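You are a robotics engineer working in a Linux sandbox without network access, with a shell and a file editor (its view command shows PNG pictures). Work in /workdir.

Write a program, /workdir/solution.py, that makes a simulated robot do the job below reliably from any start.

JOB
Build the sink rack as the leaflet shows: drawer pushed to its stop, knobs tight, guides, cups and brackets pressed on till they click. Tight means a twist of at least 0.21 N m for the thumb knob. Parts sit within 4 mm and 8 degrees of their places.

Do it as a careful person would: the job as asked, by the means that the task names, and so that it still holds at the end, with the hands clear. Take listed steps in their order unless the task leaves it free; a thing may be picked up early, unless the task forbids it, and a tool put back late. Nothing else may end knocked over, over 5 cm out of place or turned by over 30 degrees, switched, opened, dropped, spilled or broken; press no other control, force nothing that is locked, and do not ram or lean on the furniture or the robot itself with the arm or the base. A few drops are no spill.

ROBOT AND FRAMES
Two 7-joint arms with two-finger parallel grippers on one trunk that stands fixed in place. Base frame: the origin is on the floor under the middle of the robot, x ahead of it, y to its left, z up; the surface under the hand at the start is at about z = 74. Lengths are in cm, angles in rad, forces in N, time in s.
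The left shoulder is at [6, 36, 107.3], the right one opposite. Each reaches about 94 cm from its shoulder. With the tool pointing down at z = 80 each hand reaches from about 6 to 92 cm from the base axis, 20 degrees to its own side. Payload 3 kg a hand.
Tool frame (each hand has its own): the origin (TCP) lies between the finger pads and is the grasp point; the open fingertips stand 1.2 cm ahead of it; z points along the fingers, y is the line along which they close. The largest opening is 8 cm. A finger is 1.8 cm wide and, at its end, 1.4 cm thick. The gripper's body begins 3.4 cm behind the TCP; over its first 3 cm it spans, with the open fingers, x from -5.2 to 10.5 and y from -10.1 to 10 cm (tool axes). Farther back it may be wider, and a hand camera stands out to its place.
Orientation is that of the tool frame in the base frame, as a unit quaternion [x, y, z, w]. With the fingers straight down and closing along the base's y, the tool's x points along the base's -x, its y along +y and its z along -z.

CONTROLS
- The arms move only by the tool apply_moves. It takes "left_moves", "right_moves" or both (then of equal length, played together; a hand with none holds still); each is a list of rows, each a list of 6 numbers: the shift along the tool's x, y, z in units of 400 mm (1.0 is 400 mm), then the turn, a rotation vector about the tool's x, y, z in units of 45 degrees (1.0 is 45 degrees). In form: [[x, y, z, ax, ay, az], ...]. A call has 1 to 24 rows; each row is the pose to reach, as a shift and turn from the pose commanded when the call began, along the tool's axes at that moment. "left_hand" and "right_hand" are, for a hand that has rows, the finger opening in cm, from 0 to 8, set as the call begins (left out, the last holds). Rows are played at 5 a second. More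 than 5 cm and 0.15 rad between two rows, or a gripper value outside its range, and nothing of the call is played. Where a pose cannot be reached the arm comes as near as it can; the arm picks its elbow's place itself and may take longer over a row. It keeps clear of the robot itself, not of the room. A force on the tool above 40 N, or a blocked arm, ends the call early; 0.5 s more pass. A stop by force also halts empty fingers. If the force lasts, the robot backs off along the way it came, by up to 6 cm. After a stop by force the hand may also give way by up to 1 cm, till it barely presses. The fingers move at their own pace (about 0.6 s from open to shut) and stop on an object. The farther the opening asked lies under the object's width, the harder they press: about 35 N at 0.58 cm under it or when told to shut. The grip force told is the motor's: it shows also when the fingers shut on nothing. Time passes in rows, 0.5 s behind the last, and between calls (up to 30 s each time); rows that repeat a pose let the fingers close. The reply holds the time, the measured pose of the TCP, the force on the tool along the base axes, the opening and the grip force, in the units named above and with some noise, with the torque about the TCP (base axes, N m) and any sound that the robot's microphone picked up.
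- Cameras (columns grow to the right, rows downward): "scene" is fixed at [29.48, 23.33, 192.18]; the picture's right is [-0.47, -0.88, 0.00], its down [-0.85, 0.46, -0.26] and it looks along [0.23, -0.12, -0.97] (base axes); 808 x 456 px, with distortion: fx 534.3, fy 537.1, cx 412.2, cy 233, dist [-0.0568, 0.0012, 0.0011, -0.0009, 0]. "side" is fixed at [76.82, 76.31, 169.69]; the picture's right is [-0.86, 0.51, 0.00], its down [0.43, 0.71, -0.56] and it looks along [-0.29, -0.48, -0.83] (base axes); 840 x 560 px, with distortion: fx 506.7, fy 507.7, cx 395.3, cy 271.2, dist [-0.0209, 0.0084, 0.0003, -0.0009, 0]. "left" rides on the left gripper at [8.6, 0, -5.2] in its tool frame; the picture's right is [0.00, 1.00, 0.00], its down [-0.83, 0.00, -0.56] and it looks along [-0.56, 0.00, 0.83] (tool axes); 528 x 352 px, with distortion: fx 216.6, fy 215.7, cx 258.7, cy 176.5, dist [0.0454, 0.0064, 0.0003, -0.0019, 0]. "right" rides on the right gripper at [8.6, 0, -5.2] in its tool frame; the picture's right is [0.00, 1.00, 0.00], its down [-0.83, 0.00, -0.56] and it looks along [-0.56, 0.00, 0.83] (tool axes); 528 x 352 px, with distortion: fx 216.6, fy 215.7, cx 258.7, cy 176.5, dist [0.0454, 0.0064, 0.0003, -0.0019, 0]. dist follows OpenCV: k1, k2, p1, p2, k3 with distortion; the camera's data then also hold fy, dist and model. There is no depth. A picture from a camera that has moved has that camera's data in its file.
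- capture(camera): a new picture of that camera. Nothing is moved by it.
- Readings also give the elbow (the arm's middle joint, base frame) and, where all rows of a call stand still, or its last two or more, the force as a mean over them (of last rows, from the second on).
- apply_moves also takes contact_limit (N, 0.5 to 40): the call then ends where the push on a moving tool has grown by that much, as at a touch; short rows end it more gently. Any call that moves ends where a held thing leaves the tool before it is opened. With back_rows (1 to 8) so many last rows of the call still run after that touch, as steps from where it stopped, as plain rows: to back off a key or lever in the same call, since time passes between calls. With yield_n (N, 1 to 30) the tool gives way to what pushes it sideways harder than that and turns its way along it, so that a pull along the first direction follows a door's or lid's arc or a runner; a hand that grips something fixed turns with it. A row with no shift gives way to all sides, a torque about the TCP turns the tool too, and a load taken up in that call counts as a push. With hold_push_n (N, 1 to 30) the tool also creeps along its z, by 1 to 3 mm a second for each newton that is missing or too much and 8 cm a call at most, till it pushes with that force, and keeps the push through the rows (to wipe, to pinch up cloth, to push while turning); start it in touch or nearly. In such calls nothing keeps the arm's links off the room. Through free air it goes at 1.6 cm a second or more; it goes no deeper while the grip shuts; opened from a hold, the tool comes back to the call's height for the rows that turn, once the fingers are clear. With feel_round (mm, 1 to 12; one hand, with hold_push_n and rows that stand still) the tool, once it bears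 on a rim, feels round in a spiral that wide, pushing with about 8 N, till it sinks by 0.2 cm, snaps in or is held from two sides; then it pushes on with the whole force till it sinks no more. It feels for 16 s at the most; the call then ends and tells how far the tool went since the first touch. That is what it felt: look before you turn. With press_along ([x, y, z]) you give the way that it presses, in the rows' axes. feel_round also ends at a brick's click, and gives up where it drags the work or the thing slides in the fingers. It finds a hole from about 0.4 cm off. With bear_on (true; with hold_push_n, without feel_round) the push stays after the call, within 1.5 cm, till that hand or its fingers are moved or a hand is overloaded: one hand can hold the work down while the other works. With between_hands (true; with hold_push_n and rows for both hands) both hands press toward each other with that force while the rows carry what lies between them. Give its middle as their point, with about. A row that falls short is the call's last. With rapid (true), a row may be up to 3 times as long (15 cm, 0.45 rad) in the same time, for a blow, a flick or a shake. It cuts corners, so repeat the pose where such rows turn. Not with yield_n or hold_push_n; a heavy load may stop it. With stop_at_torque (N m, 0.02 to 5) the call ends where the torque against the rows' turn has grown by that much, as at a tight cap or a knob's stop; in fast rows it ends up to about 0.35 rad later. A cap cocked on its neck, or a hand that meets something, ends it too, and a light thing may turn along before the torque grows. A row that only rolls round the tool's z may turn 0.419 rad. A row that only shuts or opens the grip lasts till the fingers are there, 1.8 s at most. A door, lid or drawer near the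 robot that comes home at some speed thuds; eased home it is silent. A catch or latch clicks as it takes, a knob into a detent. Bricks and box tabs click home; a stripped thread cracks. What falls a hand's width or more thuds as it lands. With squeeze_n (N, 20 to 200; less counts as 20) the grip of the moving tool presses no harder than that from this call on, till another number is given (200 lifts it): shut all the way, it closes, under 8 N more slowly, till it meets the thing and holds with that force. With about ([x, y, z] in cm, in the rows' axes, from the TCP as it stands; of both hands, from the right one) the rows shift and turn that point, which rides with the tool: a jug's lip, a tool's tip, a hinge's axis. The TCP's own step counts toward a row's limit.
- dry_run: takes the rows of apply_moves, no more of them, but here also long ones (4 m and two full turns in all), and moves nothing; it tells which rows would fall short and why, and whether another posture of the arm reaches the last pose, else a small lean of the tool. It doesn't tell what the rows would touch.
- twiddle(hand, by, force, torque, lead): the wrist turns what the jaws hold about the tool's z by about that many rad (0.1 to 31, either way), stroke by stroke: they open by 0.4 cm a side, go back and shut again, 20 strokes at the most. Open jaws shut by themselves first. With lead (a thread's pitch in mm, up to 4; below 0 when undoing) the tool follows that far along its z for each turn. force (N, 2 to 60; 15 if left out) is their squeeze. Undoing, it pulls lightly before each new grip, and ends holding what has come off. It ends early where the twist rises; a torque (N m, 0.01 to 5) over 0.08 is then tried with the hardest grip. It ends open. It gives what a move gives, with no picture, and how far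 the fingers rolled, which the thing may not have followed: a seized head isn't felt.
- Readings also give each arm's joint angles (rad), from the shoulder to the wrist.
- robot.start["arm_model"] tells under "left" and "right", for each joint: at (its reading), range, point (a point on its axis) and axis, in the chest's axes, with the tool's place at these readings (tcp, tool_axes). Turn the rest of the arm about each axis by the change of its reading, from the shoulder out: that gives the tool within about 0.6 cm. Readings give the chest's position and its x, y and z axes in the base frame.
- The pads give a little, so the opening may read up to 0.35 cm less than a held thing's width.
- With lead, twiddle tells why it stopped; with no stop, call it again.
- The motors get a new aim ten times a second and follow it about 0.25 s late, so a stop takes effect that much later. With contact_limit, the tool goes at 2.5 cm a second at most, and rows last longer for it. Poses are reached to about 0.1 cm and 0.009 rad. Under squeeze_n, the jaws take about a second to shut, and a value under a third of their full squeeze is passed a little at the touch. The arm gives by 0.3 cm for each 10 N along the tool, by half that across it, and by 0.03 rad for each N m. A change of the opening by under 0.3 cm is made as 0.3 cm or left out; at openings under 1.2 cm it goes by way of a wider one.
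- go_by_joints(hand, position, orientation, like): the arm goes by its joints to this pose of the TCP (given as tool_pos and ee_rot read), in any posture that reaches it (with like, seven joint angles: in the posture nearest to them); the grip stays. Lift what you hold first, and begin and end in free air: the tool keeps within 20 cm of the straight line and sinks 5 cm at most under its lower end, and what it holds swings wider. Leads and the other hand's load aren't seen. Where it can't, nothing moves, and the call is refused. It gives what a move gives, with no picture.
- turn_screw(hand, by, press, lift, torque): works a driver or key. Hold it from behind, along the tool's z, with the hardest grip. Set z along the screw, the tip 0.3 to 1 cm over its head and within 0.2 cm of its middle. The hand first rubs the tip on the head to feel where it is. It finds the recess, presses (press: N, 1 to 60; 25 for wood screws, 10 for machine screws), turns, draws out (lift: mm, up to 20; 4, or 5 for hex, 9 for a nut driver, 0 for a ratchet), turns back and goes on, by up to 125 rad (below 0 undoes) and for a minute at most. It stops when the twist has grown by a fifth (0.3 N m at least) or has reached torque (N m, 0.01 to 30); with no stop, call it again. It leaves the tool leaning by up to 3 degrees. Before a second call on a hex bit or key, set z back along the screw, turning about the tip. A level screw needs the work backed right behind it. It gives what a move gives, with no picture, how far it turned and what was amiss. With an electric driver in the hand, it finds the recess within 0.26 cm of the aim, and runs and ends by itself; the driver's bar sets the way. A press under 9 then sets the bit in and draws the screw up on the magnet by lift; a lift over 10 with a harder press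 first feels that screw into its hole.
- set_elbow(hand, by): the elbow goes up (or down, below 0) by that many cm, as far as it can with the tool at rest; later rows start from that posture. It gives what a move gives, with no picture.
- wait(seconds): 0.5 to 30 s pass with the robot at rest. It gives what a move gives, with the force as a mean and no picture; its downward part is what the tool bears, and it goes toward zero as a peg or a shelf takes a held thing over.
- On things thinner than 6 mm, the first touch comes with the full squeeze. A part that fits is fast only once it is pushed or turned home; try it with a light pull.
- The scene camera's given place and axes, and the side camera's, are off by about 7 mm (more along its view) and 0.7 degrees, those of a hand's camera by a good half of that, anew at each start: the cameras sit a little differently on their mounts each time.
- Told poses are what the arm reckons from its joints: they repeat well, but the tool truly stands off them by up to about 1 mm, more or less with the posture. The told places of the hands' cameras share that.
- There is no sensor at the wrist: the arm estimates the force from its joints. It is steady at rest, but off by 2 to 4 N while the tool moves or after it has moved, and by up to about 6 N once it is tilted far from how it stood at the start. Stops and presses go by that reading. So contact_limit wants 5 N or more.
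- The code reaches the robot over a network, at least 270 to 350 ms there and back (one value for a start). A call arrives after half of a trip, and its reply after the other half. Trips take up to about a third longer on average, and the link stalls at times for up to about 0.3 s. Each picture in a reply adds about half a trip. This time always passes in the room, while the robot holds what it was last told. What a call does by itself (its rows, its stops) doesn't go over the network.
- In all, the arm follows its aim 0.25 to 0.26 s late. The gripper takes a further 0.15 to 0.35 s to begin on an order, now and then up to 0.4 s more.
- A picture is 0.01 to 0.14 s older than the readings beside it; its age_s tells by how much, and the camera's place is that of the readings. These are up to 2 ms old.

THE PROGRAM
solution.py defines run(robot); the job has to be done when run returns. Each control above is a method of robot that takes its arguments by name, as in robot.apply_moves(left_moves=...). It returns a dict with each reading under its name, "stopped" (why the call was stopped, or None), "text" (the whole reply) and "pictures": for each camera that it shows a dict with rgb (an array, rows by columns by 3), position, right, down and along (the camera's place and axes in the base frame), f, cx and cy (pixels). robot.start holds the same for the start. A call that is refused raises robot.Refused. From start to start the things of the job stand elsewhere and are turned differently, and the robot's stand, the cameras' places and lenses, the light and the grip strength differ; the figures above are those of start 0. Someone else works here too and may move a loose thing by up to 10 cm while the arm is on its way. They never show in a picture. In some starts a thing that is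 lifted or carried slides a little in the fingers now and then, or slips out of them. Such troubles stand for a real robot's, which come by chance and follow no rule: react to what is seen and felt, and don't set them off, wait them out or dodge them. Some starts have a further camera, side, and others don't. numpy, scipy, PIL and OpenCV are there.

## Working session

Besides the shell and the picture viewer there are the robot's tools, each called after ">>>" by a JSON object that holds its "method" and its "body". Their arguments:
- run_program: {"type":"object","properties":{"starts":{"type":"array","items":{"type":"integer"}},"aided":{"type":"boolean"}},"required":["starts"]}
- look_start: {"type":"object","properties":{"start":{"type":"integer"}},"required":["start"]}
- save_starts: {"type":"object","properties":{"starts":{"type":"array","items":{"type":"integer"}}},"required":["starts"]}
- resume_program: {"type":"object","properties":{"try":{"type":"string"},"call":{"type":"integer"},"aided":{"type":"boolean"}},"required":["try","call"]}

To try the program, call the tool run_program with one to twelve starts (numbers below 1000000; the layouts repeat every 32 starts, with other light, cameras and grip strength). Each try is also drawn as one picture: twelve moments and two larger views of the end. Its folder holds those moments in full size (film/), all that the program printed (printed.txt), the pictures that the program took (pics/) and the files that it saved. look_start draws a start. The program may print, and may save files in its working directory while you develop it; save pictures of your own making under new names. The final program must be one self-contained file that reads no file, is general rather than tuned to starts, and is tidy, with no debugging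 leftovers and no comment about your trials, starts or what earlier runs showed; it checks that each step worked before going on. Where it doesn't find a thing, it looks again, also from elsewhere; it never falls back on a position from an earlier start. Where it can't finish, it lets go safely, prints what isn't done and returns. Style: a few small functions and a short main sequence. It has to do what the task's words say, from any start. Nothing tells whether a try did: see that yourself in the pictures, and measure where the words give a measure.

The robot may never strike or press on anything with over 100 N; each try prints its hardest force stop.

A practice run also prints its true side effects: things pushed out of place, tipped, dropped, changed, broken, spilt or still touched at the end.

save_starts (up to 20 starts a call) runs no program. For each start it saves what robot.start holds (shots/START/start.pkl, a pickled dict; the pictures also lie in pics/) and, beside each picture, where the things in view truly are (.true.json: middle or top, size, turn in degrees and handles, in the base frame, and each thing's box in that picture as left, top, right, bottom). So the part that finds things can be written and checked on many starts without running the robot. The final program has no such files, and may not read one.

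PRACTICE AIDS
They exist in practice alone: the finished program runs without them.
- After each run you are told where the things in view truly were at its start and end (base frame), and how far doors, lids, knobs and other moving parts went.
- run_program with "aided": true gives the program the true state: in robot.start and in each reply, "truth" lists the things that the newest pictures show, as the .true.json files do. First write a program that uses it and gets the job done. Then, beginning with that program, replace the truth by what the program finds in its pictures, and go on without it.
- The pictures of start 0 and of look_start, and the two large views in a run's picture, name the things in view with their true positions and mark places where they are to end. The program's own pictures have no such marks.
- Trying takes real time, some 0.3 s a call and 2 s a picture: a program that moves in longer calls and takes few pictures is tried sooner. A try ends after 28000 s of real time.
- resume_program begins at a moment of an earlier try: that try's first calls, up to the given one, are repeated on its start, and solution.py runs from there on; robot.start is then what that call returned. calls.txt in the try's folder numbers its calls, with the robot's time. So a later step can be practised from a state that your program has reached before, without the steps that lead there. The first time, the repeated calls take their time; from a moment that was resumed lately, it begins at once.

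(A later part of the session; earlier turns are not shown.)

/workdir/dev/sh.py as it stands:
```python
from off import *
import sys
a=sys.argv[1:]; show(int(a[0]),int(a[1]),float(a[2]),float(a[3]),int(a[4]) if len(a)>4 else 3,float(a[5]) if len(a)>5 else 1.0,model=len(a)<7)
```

```bash
cd /workdir/dev && cat ../src/h_fit.py; sed -n 305,316p ../src/b_models.py
```

```text
# ------------------------------------------------------------------ fitting the parts

@dataclass(eq=False)
class Step:
    """One part and its `place` on the base; `carrier` is what it sits on. It goes in by `depth`, has `caught` on something
    if it stops higher than that, is pressed with `force` and comes down `aside` (along its y) from its place."""
    kind: Kind
    carrier: Kind
    place: np.ndarray
    depth: float
    caught: float
    force: float
    aside: float = 0.0


PLATE, UPPER = (shift(0, RACK_MIDDLE, PLATE_TOP + height) for height in (0, POST_LENGTH))
WALLS = raised(UPPER, SHELF_TOP)
STEPS = [Step(GUIDE, BASE, PLATE @ shift(u * GUIDE_SPAN, 0, 0), 0.8, 0.3, 28) for u in SIDES]
STEPS += [Step(DRAWER, BASE, PLATE @ shift(0, 1.14, 0), 2.0, 1.65, 4, -1.0)]
STEPS += [Step(POST, BASE, PLATE @ shift(u, v, 0), 2.6, 2.2, 12) for u, v in STUDS]
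STEPS += [Step(SHELF, BASE, UPPER, 1.7, 1.0, 8)]
STEPS += [Step(KNOB, SHELF, UPPER @ shift(u, v, SHELF_FLOOR), 1.35, 0.92, 6) for u, v in STUDS]
STEPS += [Step(BRACKET, SHELF, WALLS @ shift(u * BRACKET_SPAN, -SHELF_WALL, 0) @ turn(Z, 180), 1.3, 0.95, 30, 0.5) for u in SIDES]
STEPS += [Step(CUP, SHELF, WALLS @ shift(u * CUP_SPAN, SHELF_WALL, 0), 1.3, 0.95, 30, 0.7) for u in SIDES]
STEPS += [Step(ROD, SHELF, WALLS @ shift(0, -SHELF_WALL - 2.75, -1.32), 1.5, 1.15, 6)]
SMALL, CLICKING, TIGHT = (KNOB, BRACKET, CUP, ROD), (GUIDE, BRACKET, CUP), 0.35
SIDELONG, RACK_TOP, OVER_RIBS, ON_STUD = (40, 55, 68, 80), TABLE + 19, 3.05, np.array([0.15, 0.15, 0.3, 0, 0, 0])


def place_of(shop, step):
    return shop.base.pose @ step.place


def finished(shop):
    """The finished rack, and the things that will still lie round it once the shelf is on."""
    left = [thing for thing in shop.things if not thing.fitted and (thing.kind in SMALL or thing.kind not in COUNTS)]
    return left + [shop.base] + [Thing(step.kind, place_of(shop, step), True) for step in STEPS]


def make_room(shop, way=np.zeros(3)):
    """Sets aside the small parts that the rack would hem in, once it is shifted that way."""
    for thing in [thing for kind in SMALL for thing in shop.loose(kind) if within(30, shop.base.middle + way)(thing.middle)]:
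        later = [other for other in finished(shop.imagined(shop.things, way)) if other is not thing]
        if best_pick(shop.arms, thing, later)[0] > EASY:
            with allowing_trouble():
                put_down(pick_up(shop, thing, free_up(shop, thing)), later)
            if shop.holder:
                put_down(shop.holder)


def stands_well(shop, kind, tests):
    """Whether the rack stands so that a part of that kind passes one of the tests and, from the posts on, the arms reach all its places."""
    farthest, parts = max(shop.reach(place_of(shop, step)[:3, 3]) for step in STEPS), shop.loose(kind)
    if farthest > FULL_REACH + (6 if kind in (GUIDE, DRAWER) else 1 - shop.setbacks / 3):
        return False
    return not parts or any(test(shop, thing) for test in tests for thing in parts)


def shift_rack(shop, carrier, way):
    """Slides the rack along the table by its base or its shelf, with a grip that is in line with that way."""
    part = shop.all(carrier)[0]
    grips = [replace(grip, cost=grip.cost + abs(np.cross(carry(part.pose, grip.pose[:3, 3]) - part.middle, unit(way))[2]) / 2)
             for grip in carrier.grips]
    DEBUG and print('shift rack', carrier.name, way.round(1))
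    arm = grasp_in_place(shop, part, grips)
    start, arm.load = arm.pose, None
    creep(arm, shift(way) @ start, 0.35, 20)
    DEBUG and print('  shifted', (arm.pose - start)[:3, 3].round(2), arm.reading('wrist_force'), arm.width, capture(arm).number)
    arm.play([shift(-0.25 * unit(way)) @ arm.pose])
    shop.move_rack(shift(*(arm.pose - start)[:2, 3], 0))
    arm.play([arm.pose] * 2, arm.grip.opening)
    arm.withdraw(6)
    find_rack(arm, carrier)


def better_stand(shop, kind, tests):
    """The shortest shift by which the rack comes to stand well with room to spare, or None."""
    obstacles = [thing for thing in shop.things if not thing.fitted and (thing.kind not in SMALL or thing.kind is kind)]
    return next((way for way in free_ways(shop, shop.base, obstacles)
                 if all(stands_well(shop.imagined(shop.things, way * part), kind, tests) for part in (0.6, 1))), None)


def place_rack(shop, step):
    """Shifts the rack if it stands badly for the step. After setbacks, it goes so far that the part is handy if it can."""
    for tests in [(is_handy,), (can_get, hindrance)][shop.setbacks < 2:]:
        if stands_well(shop, step.kind, tests):
            return
        if (way := better_stand(shop, step.kind, tests)) is not None:
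            make_room(shop, way)
            with allowing_trouble():
                shift_rack(shop, step.carrier, way)
            return


def find_rack(arm, carrier):
    """Looks for the rack round where it stood, by the newest of its big parts."""
    shop = arm.shop
    part = [thing for thing in shop.things if thing.fitted and thing.kind in FLOORS][-1]
    views = close_views(arm, part, 3, 3, slants=SIDELONG if arm.other.load else SLANTS)
    worth, pose = relocate(part, views, shop.without(part))
    DEBUG and print('find rack', len(views), round(worth, 2), pose is None or np.round(gap(pose, part.pose), 2))
    if worth > DOUBTFUL:
        shop.move_rack(pose @ inv(part.pose))
    if not see_rack(shop, carrier, views) and worth < SURE:
        raise Trouble('the rack is not to be seen where it stood')


def see_rack(shop, carrier, views):
    """Corrects the pose of the rack by what the views show of its base or its shelf. Tells whether they agree with it."""
    part = shop.all(carrier)[0]
    seen = Thing(carrier, part.pose)
    agreement = fit(seen, views, shop.without(part), np.array([0.3, 0.3, 0.08, 0.003, 0.003, 0.015])) if views else 0
    DEBUG and print('  rack', len(views), round(agreement, 2), (twist(inv(part.pose) @ seen.pose) * [1, 1, 1, 57, 57, 57]).round(2))
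    if agreement > 0.2:
        shop.move_rack(seen.pose @ inv(part.pose))
    return agreement > 0.24


def examine(arm, step, views):
    """Lets the other hand look at the load over the rack and corrects the hold; returns all the views."""
    load = Thing(step.kind, arm.pose @ arm.hold)
    views = views + close_views(arm.other, load, 1 + (step.kind in FLOORS or not views), 1, views, SIDELONG)
    change = see_load(arm, views) if views else 0
    arm.other.park()
    if change > 0.4 and np.isinf(place_costs(arm, place_of(arm.shop, step))).all():
        raise Trouble(f'the {step.kind.name} has slid in the fingers')
    return views


def line_up(arm, step, same, closely):
    """Brings the load over its place, looking on the way; returns the tool's pose when the load is home. The other hand
    looks too if asked to, if the load hides the rack from this one or if it seems to have slid."""
    def tool(height, aside):
        return place_of(shop, step) @ shift(0, aside, height) @ same @ inv(arm.hold)

    shop, part, hover = arm.shop, arm.shop.all(step.carrier)[0], max(step.depth + 4.5, 12 - step.place[2, 3])
    arm.travel(tool(hover, step.aside))
    views = [capture(arm)]
    in_sight = len(edge_samples(part, views[0], shop.without(part), 1)[0]) > 160
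    if closely or not in_sight or strayed(load_seen(arm, views), arm.pose @ arm.hold) > max(0.2, step.kind.shape.radius / 25):
        views = examine(arm, step, views if in_sight else [])
    if views and not see_rack(shop, step.carrier, views):
        find_rack(arm.other if step.kind in FLOORS else arm, step.carrier)
        arm.other.park()
        arm.travel(tool(hover, step.aside))
        views = [capture(arm)]
    arm.slide(tool(step.depth + 4, step.aside))
    creep(arm, tool(step.depth + 1.0, step.aside), 0.7, 10)
    if in_sight:
        see_rack(shop, step.carrier, views + [capture(arm)])
    creep(arm, tool(step.depth + 0.3, min(0, step.aside)), 0.7, 10)
    DEBUG and capture(arm)
    return tool(0, min(0, step.aside))


def sink(arm, home):
    """Lowers the load till it bears; returns how high over its place it is then."""
    creep(arm, raised(home, -0.2), 0.2, 7)
    DEBUG and print('  height', (arm.pose - home)[:3, 3].round(2))
    return (arm.pose - home)[2, 3]


def between_ribs(arm, home, along):
    """Tries a hook at some places along the wall and leaves it where it sinks deepest."""
    def tried(offset):
        goal = shift(along * offset) @ home
        arm.play(between(arm.pose, raised(arm.pose, 0.35), 0.2) + [raised(goal, 0.75)] * 2)
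        return sink(arm, goal) + 0.25 * abs(offset)

    heights, clicks = {0: (arm.pose - home)[2, 3]}, arm.shop.clicks
    for offset in (0.17, -0.17, 0.34, -0.34):
        if arm.shop.clicks == clicks and (len(heights) < 3 or heights[0] > min(heights.values()) - 1e-6 > heights[offset / 2] - 0.12):
            heights[offset] = tried(offset)
    if arm.shop.clicks == clicks:
        tried(min(heights, key=heights.get))


def lower(arm, step, home):
    """Lowers the load, feels for the way in where it catches, and presses it home. Tells whether it went in."""
    def height():
        return (arm.pose - home)[2, 3]

    def clicked():
        return step.kind in CLICKING and arm.shop.clicks > clicks

    clicks = arm.shop.clicks
    if sink(arm, home) > step.caught and not clicked():
        press(arm, max(10, step.force / 2), rows=4, feel_round=4)
        home = raised(arm.pose, -height())
    if clicked() or height() > step.caught or step.kind is KNOB:
        return clicked() or height() < step.caught
    if step.kind in (BRACKET, CUP):
        between_ribs(arm, home, place_of(arm.shop, step)[:3, 0])
    for force in (step.force / 2, step.force) if step.kind in CLICKING else (step.force,):
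        if not clicked():
            press(arm, force)
    DEBUG and print('  height', (arm.pose - home)[:3, 3].round(2))
    return clicked() or height() < (0.15 if step.kind in CLICKING else 0.35)


def seat(arm, step, same):
    """Puts the load into its place."""
    for closely in (step.kind is SHELF, True, True):
        if lower(arm, step, line_up(arm, step, same, closely)):
            DEBUG and capture(arm)
            return
        DEBUG and capture(arm)
        arm.slide(raised(arm.pose, step.depth + 1), 0.5)
    put_down(arm)
    raise Trouble(f'the {step.kind.name} does not go into its place')


def press_home(shop, thing):
    """Presses a part that is in its place down with the shut fingers."""
    grips = [replace(pin, cost=pin.cost + abs(aside)) for aside in (0, 0.7, -0.7) for pin in pins(thing, carry(thing.pose, aside * X))]
    cost, arm, pin = best_pick(shop.arms, thing, shop.things, grips=grips)
    DEBUG and print('press home', thing.kind.name, arm.side, round(cost, 1), pin.pose[:3, 3].round(1))
    if np.isfinite(cost):
        arm.travel(backed(thing.pose @ pin.pose, 6), 0)
        if bear_on(arm, thing.pose @ pin.pose):
            press(arm, 30)
        DEBUG and capture(arm)
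        arm.withdraw(6)


def secure(shop, newest=None):
    """Presses the parts that click, the newest first, till as many are heard to be home. Tells whether they are."""
    parts = [thing for thing in shop.things if thing.kind in CLICKING and (thing.fitted or thing is newest)]
    for thing in reversed(parts):
        if shop.clicks - shop.pops < len(parts):
            with allowing_trouble():
                press_home(shop, thing)
    return shop.clicks - shop.pops >= len(parts)


def push_in(shop, drawer, place):
    """Pushes the drawer to its stop, with the shut fingers against the inside of its back wall."""
    tip, room = np.array([0, 4.6, 4.2]), 0.75
    grips = [grip for lean in (0, 0.15, 0.3) for grip in pinch(tip, unit(lean * Y - Z), X, 0, cost=3 * lean, play=0, give=0.15)]
    cost, arm, grip = best_pick(shop.arms, drawer, shop.things, grips=grips)
    DEBUG and print('push in', arm.side, round(cost, 1), carry(inv(place), drawer.pose[:3, 3]).round(2))
    if np.isinf(cost):
        raise Trouble('no hand can push the drawer in')
    way = place[:3, 1]
    arm.travel(raised(drawer.pose @ grip.pose, 4), 0)
    if creep(arm, drawer.pose @ grip.pose):
        creep(arm, shift(way * (room + 0.3)) @ place @ grip.pose, 0.15, 8)
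        DEBUG and capture(arm)
        arm.slide(shift(-way * room) @ arm.pose, 0.4)
    arm.slide(raised(arm.pose, 6), 1.5)


def tighten(arm, step):
    """Screws down the knob that the hand holds on its stud, with the fingertips higher than the shelf. Tells whether it is tight."""
    shop, knob = arm.shop, arm.load
    knob.pose, knob.fitted, arm.load = place_of(shop, step), True, None
    shop.things.append(knob)
    for angle in (3.1, 10, *[12] * 6):
        reply = shop.call('twiddle', hand=arm.side, by=angle, force=20, torque=TIGHT, lead=0.3)
        DEBUG and print('  twiddle', brief(reply), arm.reading('ft_torque'), arm.reading('wrist_force'), arm.width, arm.joints.round(2))
        if reply['stopped']:
            break
        see_rack(shop, SHELF, [capture(arm)])
        DEBUG and print('  knob', carry(inv(knob.pose), arm.pose[:3, 3]).round(2))
        arm.slide(frame(carry(knob.pose, (0, 0, OVER_RIBS + FINGERTIP)), -Z, arm.pose[:3, 1]), 0.4)
    return 'torque asked for' in (reply['stopped'] or '')


def knob_on_stud(shop, step):
    """The knob that is seen to stand on the stud of that step, or None."""
    place = place_of(shop, step)
    for knob in shop.all(KNOB):
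        if gap(knob.pose, place)[0] < 1.1 and KNOB.angle(knob.pose, place) < 15:
            knob.pose, knob.fitted = raised(place, 0.35), True
            worth = merit(knob, close_views(shop.handiest_arm(knob.middle), knob, 3), shop.without(knob), ON_STUD)
            DEBUG and print('on stud', round(worth, 2), carry(inv(place), knob.pose[:3, 3]).round(2))
            if worth > DOUBTFUL:
                knob.pose[2, 3] = place[2, 3]
                return knob
            shop.forget(knob)
            raise Trouble('the knob has come off its stud')
    return None


def grasp_in_place(shop, thing, grips):
    """Closes a hand on a part of the rack by the best of the grips; returns the arm."""
    cost, arm, grip = best_pick(shop.arms, thing, shop.things, grips=grips)
    if np.isinf(cost):
        raise Trouble(f'no hand can get at the {thing.kind.name}')
    arm.travel(backed(thing.pose @ grip.pose, 6), WIDEST)
    clasp(arm, thing, grip)
    return arm


def sits_right(arm, step, thing, same):
    """Whether the pictures show the part in its place; corrects its pose."""
    shop, views = arm.shop, [capture(arm)]
    for count in (1, 2):
        views += close_views(arm, thing, count, had=views)
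        see_rack(shop, step.carrier, views)
        home = Thing(step.kind, place_of(shop, step) @ same)
        thing.pose = home.pose
        worth = merit(thing, views, shop.without(thing))
        distance, angle = np.linalg.norm(thing.middle - home.middle), step.kind.angle(thing.pose, home.pose)
        DEBUG and print('check', step.kind.name, round(worth, 2), shop.clicks, (twist(inv(home.pose) @ thing.pose) * [1, 1, 1, 57, 57, 57]).round(2), round(distance, 2), round(angle, 1))
        if worth > DOUBTFUL and distance < 0.35 and angle < 7:
            return True
    return False


def finish(arm, step, same, clicks):
    """Takes the hand off the part that it has seated and does what is left to do. Tells whether the part is then in:
    whether it has clicked, is tight or is seen in its place."""
    shop, thing = arm.shop, arm.load
    tight = tighten(arm, step) if step.kind is KNOB else let_go(arm)
    with allowing_trouble():
        arm.withdraw(6)
    latched = secure(shop, thing)
    if step.kind in CLICKING:
        DEBUG and sits_right(arm, step, thing, same)
        return latched or shop.clicks > clicks
    if step.kind is DRAWER:
        push_in(shop, thing, place_of(shop, step))
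    DEBUG and tight and sits_right(arm, step, thing, same)
    return tight if step.kind is KNOB else sits_right(arm, step, thing, same)


def mount(shop, step):
    """Fetches the part of that step and fits it. A knob that is already on its stud is only screwed on further."""
    clicks = shop.clicks
    if knob := step.kind is KNOB and not shop.holder and knob_on_stud(shop, step):
        grips = [grip for pose in turns(Z, 16)[:8] for grip in pinch(OVER_RIBS * Z, -Z, pose[:3, 1], 2.8)]
        arm, same = grasp_in_place(shop, knob, grips), SAME
        shop.things.remove(knob)
    elif shop.loose(step.kind) or shop.holder:
        arm, same = fetch(shop, step.kind, place_of(shop, step))
        clicks = shop.clicks
        seat(arm, step, same)
    else:
        raise Trouble(f'a {step.kind.name} is nowhere to be seen')
    thing = arm.load
    if not finish(arm, step, same, clicks):
        raise Trouble(f'the {step.kind.name} does not sit right')
    thing.pose, thing.fitted = place_of(shop, step) @ same, True


# ------------------------------------------------------------------ the job

@contextlib.contextmanager
def allowing_trouble():
    try:
        yield
    except Trouble as trouble:
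        print(trouble)


def recover(shop, step):
    """Finds the rack again after a setback, with the hands higher than it is, as it may have been pushed."""
    ground, shop.ground = shop.ground, np.maximum(shop.ground, RACK_TOP)
    with allowing_trouble():
        find_rack(shop.holder.other if shop.holder else shop.handiest_arm(shop.base.middle), step.carrier)
    shop.ground = ground


def prepare(shop, step):
    """Clears the room round the rack, looks for parts that have gone astray and sees that the rack stands well."""
    if shop.setbacks in (4, 8):
        review(shop)
    if step.carrier is BASE:
        make_room(shop)
    for kind in filter(shop.missing, COUNTS):
        if kind in shop.last_seen or kind is step.kind and not shop.loose(kind):
            look_again(shop, kind)
    place_rack(shop, step)


def attempt(shop, step):
    """Tries the step once, from whatever state an earlier try has left. A load that has failed twice is taken afresh."""
    if shop.setbacks:
        recover(shop, step)
    if shop.holder and (shop.holder.load.kind is not step.kind or shop.setbacks % 2 == 0):
        put_down(shop.holder, finished(shop))
    if not shop.holder:
        prepare(shop, step)
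    mount(shop, step)


def persist(shop, action, *arguments):
    """Does the action, trying again where something goes wrong. Tells whether it is done."""
    for shop.setbacks in range(11):
        with allowing_trouble():
            action(shop, *arguments)
            return True
    return False


def stand_clear(shop):
    """Lays down what is still held and takes both hands away from the rack."""
    if shop.holder:
        with allowing_trouble():
            put_down(shop.holder)
    for arm in shop.arms:
        with allowing_trouble():
            arm.park()


def run(robot):
    shop, steps = Shop(robot), list(STEPS)
    if persist(shop, take_stock):
        while steps and persist(shop, attempt, steps[0]):
            steps.pop(0)
    undone = [step.kind.name for step in steps] + ([] if secure(shop) else ['a part that came off its catch'])
    stand_clear(shop)
    print('Not fitted: ' + ', '.join(undone) if undone else 'The rack is built.')
    fitted: bool = False
    stuck: list = field(default_factory=list)

    @property
    def middle(self):
        return carry(self.pose, self.kind.shape.middle)


UNSEEN = Thing(Kind('room that may be taken', Shape([block((25, 110), (-70, 85), (0, 15), 'white'),
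                                                     block((76, 110), (-35, 50), (0, 26))], pitch=99)), shift(0, 0, TABLE))
```

```bash
cd /workdir/dev && cat ../src/d_vision.py
```

```text
# ------------------------------------------------------------------ pictures

MOUNT = frame((8.64, 0, -5.22), (-0.5623, 0, 0.8269), np.array([-0.8269, 0, -0.5623]))
ANY = (-2, -1, 998, 999)
TINTS = {  # ramps up and down over hue (degrees), saturation and lightness; 'dark' and 'black' go by the surroundings
    'white': (ANY, (-2, -1, 0.05, 0.1), (0.6, 0.8, 998, 999)),
    'pale': (ANY, (-2, -1, 0.1, 0.15), (0.28, 0.4, 998, 999)),
    'dark': (ANY, (-2, -1, 0.15, 0.28), (-2, -1, 0.53, 0.7)),
    'black': (ANY, (-2, -1, 0.15, 0.28), (-2, -1, 0.27, 0.45)),
    'grey': ((208, 228, 290, 310), (0.025, 0.055, 0.16, 0.24), (0.25, 0.36, 998, 999)),
    'beige': ((48, 56, 74, 88), (0.08, 0.16, 0.42, 0.55), (0.25, 0.42, 998, 999)),
    'wood': ((47, 54, 66, 71), (0.2, 0.32, 998, 999), ANY),
    'brass': ((63, 69, 90, 100), (0.28, 0.48, 998, 999), ANY),
    'orange': ((16, 27, 47, 53), (0.18, 0.36, 998, 999), ANY),
    'green': ((95, 115, 172, 188), (0.05, 0.12, 998, 999), ANY),
    'blue': ((190, 205, 260, 280), (0.22, 0.34, 998, 999), ANY),
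    'red': ((0, 8, 30, 36), (0.22, 0.36, 998, 999), ANY),
}


def fill(canvas, pixels, value):
    cv2.fillConvexPoly(canvas, cv2.convexHull((pixels * 16).astype(np.int32)), value, shift=4)


class View:
    """A picture from a hand's camera, freed of the lens's distortion. `free` marks the pixels that show the room."""

    def __init__(self, arm, picture):
        self.arm, self.tints = arm, {}
        self.tool = frame(picture['position'], picture['along'], np.array(picture['down'])) @ inv(MOUNT)
        self.tool[:3, 3] = arm.pose[:3, 3]
        self.lens = np.array([[picture['f'], 0, picture['cx']], [0, picture['fy'], picture['cy']], [0, 0, 1]])
        raw = np.ascontiguousarray(picture['rgb'], np.uint8)
        self.size = raw.shape[1::-1]
        maps = cv2.initUndistortRectifyMap(self.lens, np.array(picture['dist']), None, self.lens, self.size, cv2.CV_32FC1)
        self.rgb = cv2.remap(raw, *maps, cv2.INTER_CUBIC, borderMode=cv2.BORDER_REPLICATE)
        free = cv2.remap(np.ones(raw.shape[:2], np.uint8), *maps, cv2.INTER_NEAREST)
        for piece in finger_pieces(arm.width):
            fill(free, self.pixels(carry(self.tool, piece.corners)), 0)
        self.free = cv2.erode(free, np.ones((7, 7)), borderValue=0)
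        self.hands = [Thing(hand_kind(round(arm.other.width, 1)), arm.other.pose)]
        self.hands += [Thing(holder.load.kind, holder.pose @ holder.hold) for holder in (arm, arm.other) if holder.load]
        self.blot = 71 if arm.load or arm.other.load else int(1100 / (self.eye[2] - TABLE)) | 1
        samples = raw[::4, ::4].reshape(-1, 3).astype(np.float32)
        samples = samples[samples.max(1) < 252]
        self.white = samples[samples.min(1) >= np.percentile(samples.min(1), 90)].mean(0)

    @property
    def pose(self):
        return self.tool @ MOUNT @ self.arm.camera_fix

    @property
    def eye(self):
        return self.pose[:3, 3]

    @property
    def matrix(self):
        return self.lens @ inv(self.pose)[:3]

    def of_load(self):
        """The same view, for finding the load itself."""
        view = copy.copy(self)
        view.hands = self.hands[:1]
        return view

    def pixels(self, points):
        seen = carry(self.matrix, points)
        return seen[..., :2] / np.maximum(seen[..., 2:], 0.2)

    def shows(self, points):
        columns, rows = np.clip(self.pixels(points).round(), 0, np.subtract(self.size, 1)).astype(int).T
        return (self.free[rows, columns] > 0) & (carry(self.matrix, points)[:, 2] > 3)

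    def smooth(self):
        return cv2.GaussianBlur(self.rgb.astype(np.float32), (0, 0), 0.7) / self.white

    def tint(self, name):
        """How surely each pixel has that tint, from 0 to 255."""
        if not self.tints:
            red, green, blue = cv2.split(np.log(self.smooth() + 0.02))
            saturation, hue = cv2.cartToPolar(red - green, green - blue, angleInDegrees=True)
            surroundings = cv2.morphologyEx(green, cv2.MORPH_CLOSE, np.ones((self.blot, self.blot)))
            for tint, ramps in TINTS.items():
                sure, lightness = 255, np.exp(green - 0.65 * surroundings * (tint in ('dark', 'black')))
                for value, (a, b, c, d) in zip((hue, saturation, lightness), ramps):
                    sure = sure * np.clip(np.minimum((value - a) / (b - a), (d - value) / (d - c)), 0, 1)
                self.tints[tint] = sure.astype(np.uint8)
        return self.tints[name]

    def hidden(self, points, things):
        """Which of the points lie behind the things, the other hand or a load."""
        eye, hidden = self.eye, np.zeros(len(points), bool)
        rays = unit(points - eye)
        for thing in things + self.hands:
            to_thing, back = thing.middle - eye, inv(thing.pose)
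            near = np.linalg.norm(np.cross(rays, to_thing), axis=1) < thing.kind.shape.radius + 0.2
            hidden[near] |= thing.kind.shape.hides(carry(back, points[near]), carry(back, eye), thing.kind.margin)
        return hidden


def blank(canvas, matrix, things, tints, over=np.inf):
    """Sets to zero where the things show one of the tints, or stand higher than `over`."""
    for thing in things:
        for corners, tint in thing.kind.shape.patches:
            if tint in tints and tint != 'white' or (corners @ thing.pose[2, :3]).max() + thing.pose[2, 3] > over:
                seen = carry(matrix @ thing.pose, corners)
                if seen[:, 2].min() > 2:
                    fill(canvas, seen[:, :2] / seen[:, 2:], 0)


def plan(views, tint, height, known=()):
    """Map, on the relief's grid, of how surely the views agree on a tint at that height that no known thing explains."""
    cells = np.array([[0, Relief.CELL, Relief.CORNER[0]], [Relief.CELL, 0, Relief.CORNER[1]], [0, 0, height], [0, 0, 1]])
    total, count = np.zeros(Relief.SIZE, np.float32), np.full(Relief.SIZE, 0.5, np.float32)
    for view in views:
        shown, new = view.free.copy(), np.ones_like(view.free)
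        blank(shown, view.matrix, known, [], height + 3)
        blank(new, view.matrix, [*known, *view.hands], [tint])
        layers = shown, view.tint(tint) * shown * cv2.erode(new, np.ones((5, 5)))
        free, sure = (cv2.warpPerspective(layer, view.matrix @ cells, Relief.SIZE[::-1], flags=cv2.WARP_INVERSE_MAP | 1)
                      for layer in layers)
        total += sure
        count += free
    return total / count / 255


def spots(views, tint, height, size, known):
    """Places where a patch of that tint and about that size stands out, the clearest first."""
    coarse = 2 * Relief.CELL
    sure = cv2.resize(plan(views, tint, height, known), None, fx=0.5, fy=0.5, interpolation=cv2.INTER_AREA)
    peaks = cv2.GaussianBlur(sure, (0, 0), 0.35 * size / coarse) - cv2.GaussianBlur(sure, (0, 0), 1.1 * size / coarse)
    cells = np.argwhere((peaks > 0.025) & (peaks == cv2.dilate(peaks, np.ones((9, 9)))))
    return [np.r_[Relief.CORNER + (cell + 0.25) * coarse, height] for cell in cells[np.argsort(-peaks[tuple(cells.T)])]]


# ------------------------------------------------------------------ finding things by their tints

class Judge:
    """Tells how well a kind of thing, in poses near one place, agrees with the tints in the views."""
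    TILE = 96

    def __init__(self, kind, middle, views, others, most=4, margin=1):
        self.shape, self.tints = kind.shape, sorted({patch[1] for patch in kind.shape.patches})
        self.reach = max(1.25 * kind.shape.radius + 1, kind.shape.radius + margin)
        probes = middle + 0.4 * kind.shape.radius * np.array([X, -X, Y, -Y])
        views = sorted((view for view in views if view.shows(probes).any()), key=lambda view: np.linalg.norm(view.eye - middle))
        tiles = sorted((self.tile(view, middle, others) for view in views[:most + 2]), key=lambda tile: -tile[0])[:most]
        self.views = [tile[1] for tile in tiles]
        if tiles:
            self.matrices, self.eyes, free, sure = (np.array(column) for column in list(zip(*tiles))[2:])
            self.free, self.sure = np.vstack(free), [np.vstack(sure[:, k]).astype(np.float32) for k in range(len(self.tints))]

    def tile(self, view, middle, others):
        """Worth, view, camera, free pixels and tints of a small picture that is centred on the place."""
        eye, size = view.eye, (self.TILE, self.TILE)
        distance = np.linalg.norm(middle - eye)
        focal, half = self.TILE / 2 * distance / self.reach, self.TILE / 2
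        matrix = np.array([[focal, 0, half], [0, focal, half], [0, 0, 1]]) @ inv(frame(eye, middle - eye, view.pose[:3, 1]))[:3]
        warp = view.matrix[:, :3] @ inv(matrix[:, :3])
        free, sure, deep = (np.array([cv2.warpPerspective(layer, warp, size, flags=cv2.WARP_INVERSE_MAP | 1) for layer in layers])
                            for layers in ([view.free], map(view.tint, self.tints), (view.tint(tint.replace('dark', 'black')) for tint in self.tints)))
        free = free[0]
        grid = np.mgrid[1:self.TILE:3, 1:self.TILE:3][::-1].reshape(2, -1).T
        rays = np.c_[grid, np.ones(len(grid))] @ inv(matrix[:, :3]).T
        depths = np.clip((eye[2] - middle[2]) / np.maximum(-rays[:, 2], 1e-3), distance / 2, distance + self.reach)
        hidden = view.hidden(eye + rays * depths[:, None], others).reshape(self.TILE // 3, -1)
        free[np.kron(hidden, np.ones((3, 3))) > 0] = 0
        blank(free, matrix, others + view.hands, self.tints)
        free = cv2.erode(free, np.ones((5, 5)))
        near = [np.maximum(0, 1 - cv2.distanceTransform((layer * free < 128).view(np.uint8), cv2.DIST_L2, 3) / 14) for layer in sure]
        return free[24:-24, 24:-24].mean() ** 2 / distance, view, matrix, eye, free, np.stack([sure / 255, deep / 255, near], -1)

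    def score(self, pose):
        """From 0 to 1: how much more each tint shows inside its outline than round it."""
        if not self.views:
            return 0
        corners = carry(pose, self.shape.patch_corners)
        seen = carry(self.matrices, corners)
        pixels = np.clip(seen[..., :2] / np.maximum(seen[..., 2:], 0.2), -200, 300)
        farthest = np.maximum.reduceat(np.linalg.norm(corners - self.eyes[:, None], axis=2), self.shape.patch_firsts[:-1], axis=1)
        canvas = np.zeros((len(self.views), self.TILE, self.TILE), np.uint8)
        for tile, points, order in zip(canvas, pixels, np.argsort(-farthest)):
            for k in order:
                fill(tile, points[slice(*self.shape.patch_firsts[k:k + 2])], 1 + self.tints.index(self.shape.patches[k][1]))
        total, weights = 0, 1e-6
        for k, sure in enumerate(self.sure):
            outline = (canvas.reshape(self.free.shape) == k + 1).view(np.uint8)
            inside, ring = outline & self.free, (cv2.dilate(outline, np.ones((9, 9))) - outline) & self.free
            within, round_it = cv2.mean(sure, inside), cv2.mean(sure, ring)
            share = cv2.countNonZero(inside) / (cv2.countNonZero(outline) + 1)
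            weight = min(1, cv2.countNonZero(outline) * (2 * self.reach / self.TILE) ** 2 / len(self.views) / 1.5)
            total += weight * max(within[0] - round_it[0], within[1] - round_it[1], 0.3 * within[2] * (1 - round_it[0])) * min(1, 2 * share)
            weights += weight
        return total / weights - max(0, TABLE - 0.3 - corners[:, 2].min()) / 3

    def climb(self, pose, spread, steps, basis=None):
        """The best score and pose that random steps of shrinking size find."""
        best, step = self.score(pose), None
        for size in np.geomspace(1.2, 0.25, steps):
            if step is None:
                step = RANDOM.normal(size=6) * spread * size * (RANDOM.random(6) < 0.6)
                if basis is not None:
                    step = basis @ step
                elif RANDOM.random() < 0.25:
                    step[:3] = 2 * step[0] * unit(pose[:3, RANDOM.integers(3)] * (1, 1, 0))
            trial = nudged(pose, carry(pose, self.shape.middle), step)
            score = self.score(trial)
            best, pose, step = (score, trial, step) if score > best else (best, pose, None)
        return best, pose


def nudged(pose, pivot, step):
    return shift(pivot) @ untwist(step) @ shift(-pivot) @ pose


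def floor_at(things, spot):
    """Height of the table, or of the highest floor of a thing, under the spot."""
    floors = [thing.pose[2, 3] + FLOORS[thing.kind] for thing in things if thing.kind in FLOORS
              and (np.abs(carry(inv(thing.pose), spot)[:2]) < thing.kind.shape.corners.max(0)[:2]).all()]
    return max([TABLE] + [floor for floor in floors if floor < spot[2] + 1])


def resting(kind, ways, points, spot, floor):
    """The poses in which the thing lies in one of the ways on the floor, with one of those points of it over the spot."""
    poses = []
    for way, yaw, point in itertools.product(ways, kind.yaws, np.atleast_2d(points)):
        pose = turn(Z, yaw) @ way
        poses.append(shift(*(spot - carry(pose, point))[:2], floor - carry(pose, kind.shape.corners)[:, 2].min()) @ pose)
    return poses


def guesses(kind, poses, views, others, count, steps, known=()):
    """The best of the poses, unlike each other and improved, with their scores; the best first."""
    judge = Judge(kind, carry(np.array(poses), kind.shape.middle).mean(0), views, others, 3 if count > 1 else 2)
    scores, starts = np.array([judge.score(pose) for pose in poses]), list(known)
    for k in np.argsort(-scores):
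        if len(starts) < count and scores[k] > 0.05 and all(kind.angle(poses[k], other) > 30 for other in starts):
            starts.append(poses[k])
    return sorted((judge.climb(pose, kind.spread(pose), steps) for pose in starts), key=lambda guess: -guess[0])


# ------------------------------------------------------------------ fitting edges

def edge_samples(thing, view, others, reach):
    """For the edge points that show: edge strength across each, by half pixels, and how they move in the picture
    with the thing (the first six columns) and with the camera."""
    shape, camera = thing.kind.shape, view.pose
    index = shape.seen_from(carry(inv(thing.pose), camera[:3, 3]))
    points = carry(thing.pose, shape.points[index])
    keep = view.shows(points) & ~view.hidden(points, others)
    index, points = index[keep], points[keep]
    pixels, seen = view.pixels(points), carry(inv(camera), points)
    along = unit(view.pixels(points + 0.01 * shape.along[index] @ thing.pose[:3, :3].T) - pixels)
    across = along[:, ::-1] * (1, -1)
    steps = np.arange(-reach - 0.5, reach + 0.6, 0.5)
    places = (pixels[:, None] + steps[:, None] * across[:, None])[:, None] + (np.arange(-1, 2)[:, None] * along[:, None])[:, :, None]
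    if not len(points):
        return np.zeros((0, len(steps) - 2)), np.zeros((0, 12))
    colours = cv2.remap(view.smooth(), places.reshape(len(points), -1, 2).astype(np.float32), None, cv2.INTER_CUBIC,
                        borderMode=cv2.BORDER_REPLICATE).reshape(len(points), 3, -1, 3).mean(1)
    strength = np.linalg.norm(colours[:, 2:] - colours[:, :-2], axis=2)
    slope = across * view.lens.diagonal()[:2] / seen[:, 2:]
    by_camera = np.c_[slope, -(slope * seen[:, :2]).sum(1) / seen[:, 2]]
    by_room = by_camera @ camera[:3, :3].T
    return strength, np.c_[by_room, np.cross(points - thing.middle, by_room), -by_camera, -np.cross(seen, by_camera)]


def ridges(strength):
    """Edge strength, capped and measured against its surroundings."""
    capped = (strength / (strength + 0.08)).astype(np.float32)
    return capped - cv2.GaussianBlur(capped, (0, 1), 5, borderType=cv2.BORDER_REPLICATE)


def best_step(strength, moves, spread):
    """The step, drawn round zero with that spread, that lays the points on the strongest edges."""
    gain, middle, rows = ridges(strength), strength.shape[1] // 2, np.arange(len(strength))
    mean, scatter = np.zeros(len(spread)), np.eye(len(spread))
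    for blur in (3, 3, 2, 2, 1.5, 1, 1, 0.5):
        draws = RANDOM.multivariate_normal(mean, scatter, 250, method='cholesky')
        columns = np.clip(np.rint(2 * (draws * spread) @ moves.T).astype(int) + middle, 0, 2 * middle)
        scores = cv2.GaussianBlur(gain, (0, 1), blur)[rows, columns].mean(1) - 0.001 * (draws ** 2).sum(1)
        elite = draws[np.argsort(-scores)[:25]]
        scatter = 0.8 * np.cov((elite - mean).T, ddof=0) + 0.2 * scatter + 1e-6 * np.eye(len(spread))
        mean = elite.mean(0)
    return mean * spread


def nearest_edges(strength):
    """Offset (pixels) and weight of the edge nearest to each point."""
    offsets, rows = (np.arange(1, strength.shape[1] - 1) - strength.shape[1] // 2) / 2, np.arange(len(strength))
    inner = strength[:, 1:-1]
    merit = ((inner >= strength[:, :-2]) & (inner > strength[:, 2:])) * inner * np.exp(-0.5 * (offsets / 1.2) ** 2)
    peak = merit.argmax(1)
    before, at, after = (strength[rows, peak + k] for k in range(3))
    offset = offsets[peak] + 0.25 * (before - after) / np.minimum(before - 2 * at + after, -1e-6)
    weight = (merit[rows, peak] > 0) * at ** 2 / (at ** 2 + 0.05 ** 2) / (1 + (offset / 0.9) ** 2) ** 2
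    return np.where(weight > 0, offset, 0), weight


def weakest_agreement(moves, weights):
    """How well the edges agree that fix the thing along the line where they agree least."""
    ways, few = unit(moves[:, :3]), 2 * np.eye(3)
    return eigh(ways.T * weights @ ways + few * weights.mean(), ways.T @ ways + few, eigvals_only=True)[0]


def fit(thing, views, others, spread, basis=np.eye(6), camera_spread=np.zeros(6), searches=(1, 0.35)):
    """Moves the thing, and with a camera spread the first view's camera, till its edges lie on those in the views.
    `spread` is how far off it may be along the axes of `basis`. Returns how well the edges agree, from 0 to 1."""
    arm, spread = views[0].arm, np.r_[spread, camera_spread]
    scale = np.eye(12) * spread
    scale[:6, :6] = basis @ scale[:6, :6]
    scale, gone, agreement = scale[:, spread > 0], np.zeros((spread > 0).sum()), 0
    for search in (*searches, 0, 0, 0, 0):
        samples = [edge_samples(thing, view, others, 14 if search else 3) for view in views]
        strength, moves = (np.vstack(column) for column in zip(*samples))
        if len(strength) < 12:
            return 0
        if search:
            some = RANDOM.permutation(len(moves))[:900]
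            step = best_step(strength[some], moves[some] @ scale, np.full(len(gone), search))
        else:
            offsets, weights = nearest_edges(strength)
            weighted, agreement = (moves @ scale).T * weights, weakest_agreement(moves, weights)
            step = np.linalg.solve(weighted @ moves @ scale + 4 * np.eye(len(gone)), weighted @ offsets - 4 * gone)
        gone += step
        thing.pose = nudged(thing.pose, thing.middle, scale[:6] @ step)
        arm.camera_fix = arm.camera_fix @ untwist(scale[6:] @ step)
    return agreement


def contrast(thing, shape, views, others):
    """From -1 to 1: how far the views agree that this part of the thing is darker than what shows round it."""
    steps = [0.5] * 3
    for view in views:
        eye = carry(inv(thing.pose), view.eye)
        index = shape.seen_from(eye)
        rim, rays = shape.points[index], shape.points[index] - eye
        across = unit(np.cross(rays, shape.along[index])) * np.linalg.norm(rays, axis=1, keepdims=True) / 130
        across *= np.sign((across * (shape.face_a + shape.face_b)[index]).sum(1, keepdims=True))
        inner, outer = (carry(thing.pose, rim + side * across) for side in SIDES)
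        keep = view.shows(outer) & ~view.hidden(carry(thing.pose, rim - 0.3 * unit(rays)), [thing, *others])
        keep &= ~np.any([part.hides(eye + 2 * (rays + across), eye) for part in thing.kind.dark_parts], axis=0)
        lightness = np.log(view.smooth()[..., 2] + 0.03)
        inside, outside = (map_coordinates(lightness, view.pixels(points[keep]).T[::-1], order=1, mode='nearest') for points in (inner, outer))
        steps.extend(np.clip((outside - inside) / 0.25, -1, 1))
    return np.mean(steps)


def showing(thing, judge, others):
    """From 0 to 1: how well the thing's colours show where it is taken to be."""
    tinted = max(judge.score(thing.pose), 0)
    darker = [contrast(thing, shape, judge.views, others) for shape in thing.kind.dark_parts]
    return max(0, np.mean(darker)) * min(1, 3 * tinted) if darker else tinted


def merit(thing, views, others, spread=None):
    """Fits the thing to the best of the views and tells, from 0 to about 1, how well tints and edges then agree."""
    judge = Judge(thing.kind, thing.middle, views, others)
    if not judge.views:
        return 0
    agreement = fit(thing, judge.views, others, thing.kind.slack(thing.pose) if spread is None else spread)
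    return np.sqrt(showing(thing, judge, others) * agreement) / thing.kind.plain


def refit(thing, views, others):
    """Fits a thing that can only have moved along the table."""
    return merit(thing, views, others, thing.kind.slack(thing.pose) * ALONG_TABLE)


def level(kind, pose):
    """The pose of a round thing, spun so that its grips stand upright."""
    if kind.spin is None:
        return pose
    return max((pose @ spin for spin in turns(kind.spin, 120)), key=lambda spun: spun[2, :3] @ np.cross(Y, kind.spin))


def laid_flat(thing, others):
    """The thing in the nearest pose in which it rests flat on what is under it, and by how many degrees that tilts it."""
    kind, pose = thing.kind, level(thing.kind, thing.pose)
    up = max((pose[:3, :3] @ (rest @ inv(same))[2, :3] for rest in kind.rests for same in kind.alike), key=lambda up: up[2])
    tilt = np.arccos(min(up[2], 1))
    pose = nudged(pose, thing.middle, np.r_[0, 0, 0, unit(np.cross(up, Z)) * tilt])
    return Thing(kind, raised(pose, floor_at(others, thing.middle) - carry(pose, kind.shape.corners)[:, 2].min())), np.degrees(tilt)


def propped(thing, others):
    """The pose in which the thing would lean on the edges that lie under it, as a list that is empty if it would lie flat."""
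    flat = laid_flat(thing, others)[0]
    low = [other for other in others if other.middle[2] < flat.middle[2] + 5]
    points, slopes = carry(flat.pose, thing.kind.shape.points), np.mgrid[-20:21, -20:21].reshape(2, -1).T / 40
    sunk = Relief.under(points, Relief(low, np.full(Relief.SIZE, TABLE)).top) - points[:, 2]
    lifts = (np.where(sunk < 3, sunk, -3) - slopes @ (points - flat.middle)[:, :2].T).max(1)
    along_x, along_y = slopes[lifts.argmin()]
    return [nudged(flat.pose, flat.middle, np.r_[0, 0, lifts.min(), along_y, -along_x, 0])] * int(abs(lifts.min()) > 0.15)


def settle(thing, views, others):
    """Like `merit`, but takes the thing to lie flat unless the views speak against that."""
    worth = merit(thing, views, others)
    flat, tilt = laid_flat(thing, others)
    flat_worth = merit(flat, views, others, thing.kind.slack(flat.pose) * (1, 1, 0.3, 0, 0, 1)) if tilt < 25 else 0
    if flat_worth > 0.9 * worth and not clashes(flat, others):
        thing.pose = flat.pose
        return max(worth, flat_worth)
    thing.pose = level(thing.kind, thing.pose)
    return 0.95 * worth


def clashes(thing, others):
    """Whether the thing would fill room that another fills."""
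    points = carry(thing.pose, thing.kind.shape.points[::5])
    return any((other.kind.shape.depth(carry(inv(other.pose), points)) < -0.2).mean() > 0.2 for other in others
               if np.linalg.norm(other.middle - thing.middle) < other.kind.shape.radius + 1)


def weighed(kind, poses, views, others):
    """Merit and fitted pose for each of the poses."""
    things = [Thing(kind, pose) for pose in poses]
    return [(settle(thing, views, others) * (not clashes(thing, others)), thing.pose) for thing in things]


def best_of(found):
    return max([(0, None), *found], key=lambda entry: entry[0])


def resolve(kind, pose, views, others):
    """The merit and the likeliest pose of a thing that lies about where that pose says, in whatever way."""
    found = [(0, pose)]
    for count, steps in ((4, 40), (6, 50)) if kind.leans else ((3, 70),):
        middle = carry(found[0][1], kind.shape.middle)
        poses = resting(kind, kind.rests + kind.leans, kind.shape.middle, middle, floor_at(others, middle))
        found = guesses(kind, poses, views, others, count, steps, [guess[1] for guess in found[:2]])
    best = best_of(weighed(kind, [pose for score, pose in found[:3] if score > 0.8 * found[0][0]], views, others))
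    leaning = [lean for pose in (best[1], found[0][1]) if pose is not None for lean in propped(Thing(kind, pose), others)]
    return best_of([best, *weighed(kind, leaning, views, others)])


def sightings(kind, views, others, allowed):
    """Rough poses in which the views seem to show a thing of that kind at an allowed spot, the likeliest first."""
    found = []
    for tint, points, size in kind.cues:
        heights = [TABLE + 0.2 + carry(rest, points)[..., 2].mean() - carry(rest, kind.shape.corners)[:, 2].min() for rest in kind.rests]
        heights = [max(heights), min(heights)] if np.ptp(heights) > 4 else [np.median(heights)]
        heights += [heights[-1] + other.pose[2, 3] - TABLE for other in others if other.kind is SHELF and other.fitted]
        for height in heights:
            for spot in list(filter(allowed, spots(views, tint, height, size, others)))[:20]:
                found += guesses(kind, resting(kind, kind.rests, points, spot, floor_at(others, spot)), views, others, 1, 30)
    things = [Thing(kind, pose) for score, pose in sorted(found, key=lambda guess: -guess[0])[:10] if score > 0.15]
    return [thing.pose for thing in sorted(things, key=lambda thing: -merit(thing, views, others))]


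def search(kind, views, others, allowed, known=(), tries=4):
    """The merit and the pose of the clearest thing of that kind that the views show, at a known pose or elsewhere."""
    def leads():
        yield from known
        yield from sightings(kind, views, others, allowed)

    best, tried = best_of(weighed(kind, known, views, others)), []
    for pose in leads() if best[0] < CLEAR else ():
        middle = carry(pose, kind.shape.middle)
        if all(np.linalg.norm(middle - place) > 0.8 for place in tried):
            tried.append(middle)
            worth, pose = resolve(kind, pose, views, others)
            DEBUG > 1 and print('    ', kind.name, middle.round(1), round(worth, 2))
            best = best_of([best, (worth and worth * allowed(carry(pose, kind.shape.middle)), pose)])
        if len(tried) == tries or best[0] > CLEAR:
            break
    twin = best_of(weighed(kind, [best[1] @ twin for twin in kind.twins if best[1] is not None], views, others))
    return twin if twin[0] > 1.08 * best[0] else best


DOUBTFUL, SURE, CLEAR = 0.42, 0.6, 0.8
ALONG_TABLE = np.array([1, 1, 0, 0, 0, 1])
```

```bash
cd /workdir/dev && grep -h "gather post" ../runs/030_start*/log.txt ../runs/028_start*/log.txt ../runs/027_start*/log.txt | awk '$1<130{print $4}' | sort | tr '\n' ' '; echo; grep -c "inspect base" ../runs/030_start*/log.txt ../runs/028_start*/log.txt | tr '\n' ' '; python sh.py 30 97 0 56 4 0.6 nomodel
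```

```text
0.57 0.58 0.59 0.6 0.6 0.61 0.62 0.62 0.62 0.63 0.64 0.65 0.65 0.65 0.66 0.66 0.67 0.67 0.67 0.67 0.68 0.68 0.69 0.69 0.69 0.69 0.69 0.69 0.7 0.7 0.7 0.7 0.7 0.71 0.71 0.71 0.71 0.71 0.72 0.72 0.72 0.73 0.73 0.73 0.73 0.73 0.74 0.74 0.74 0.74 0.74 0.74 0.74 0.74 0.75 0.75 0.75 0.75 0.75 0.75 0.75 0.76 0.76 0.76 0.76 0.76 0.77 0.77 0.77 0.77 0.77 0.77 0.77 0.77 0.77 0.78 0.78 0.79 0.79 0.79 0.8 0.8 0.8 0.8 0.8 0.8 0.81 0.81 0.81 0.82 0.82 0.82 0.82 0.82 0.82 0.82 0.82 0.82 0.82 0.82 0.82 0.83 0.83 0.83 0.83 0.83 0.84 0.84 0.85 0.85 0.85 0.86 0.86 0.86 0.86 0.86 0.87 0.87 0.87 0.87 0.87 0.88 0.88 0.89 0.89 0.89 0.89 0.91 0.91 0.91 0.91 0.92 0.92 0.93 0.93 0.94 0.95 0.95 0.97 0.99 1.01 1.03 1.08 1.13 
../runs/030_start112/log.txt:0 ../runs/030_start86/log.txt:0 ../runs/030_start87/log.txt:0 ../runs/030_start88/log.txt:0 ../runs/030_start89/log.txt:0 ../runs/030_start90/log.txt:0 ../runs/030_start91/log.txt:0 ../runs/030_start93/log.txt:0 ../runs/030_start94/log.txt:0 ../runs/030_start95/log.txt:0 ../runs/030_start97/log.txt:3 ../runs/030_start98/log.txt:0 ../runs/028_start27/log.txt:0 ../runs/028_start29/log.txt:0 ../runs/028_start32/log.txt:0 ../runs/028_start34/log.txt:0 ../runs/028_start73/log.txt:0 ../runs/028_start74/log.txt:0 ../runs/028_start75/log.txt:0 ../runs/028_start77/log.txt:0 ../runs/028_start81/log.txt:0 ../runs/028_start82/log.txt:0 ../runs/028_start83/log.txt:0 ../runs/028_start84/log.txt:0 
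```

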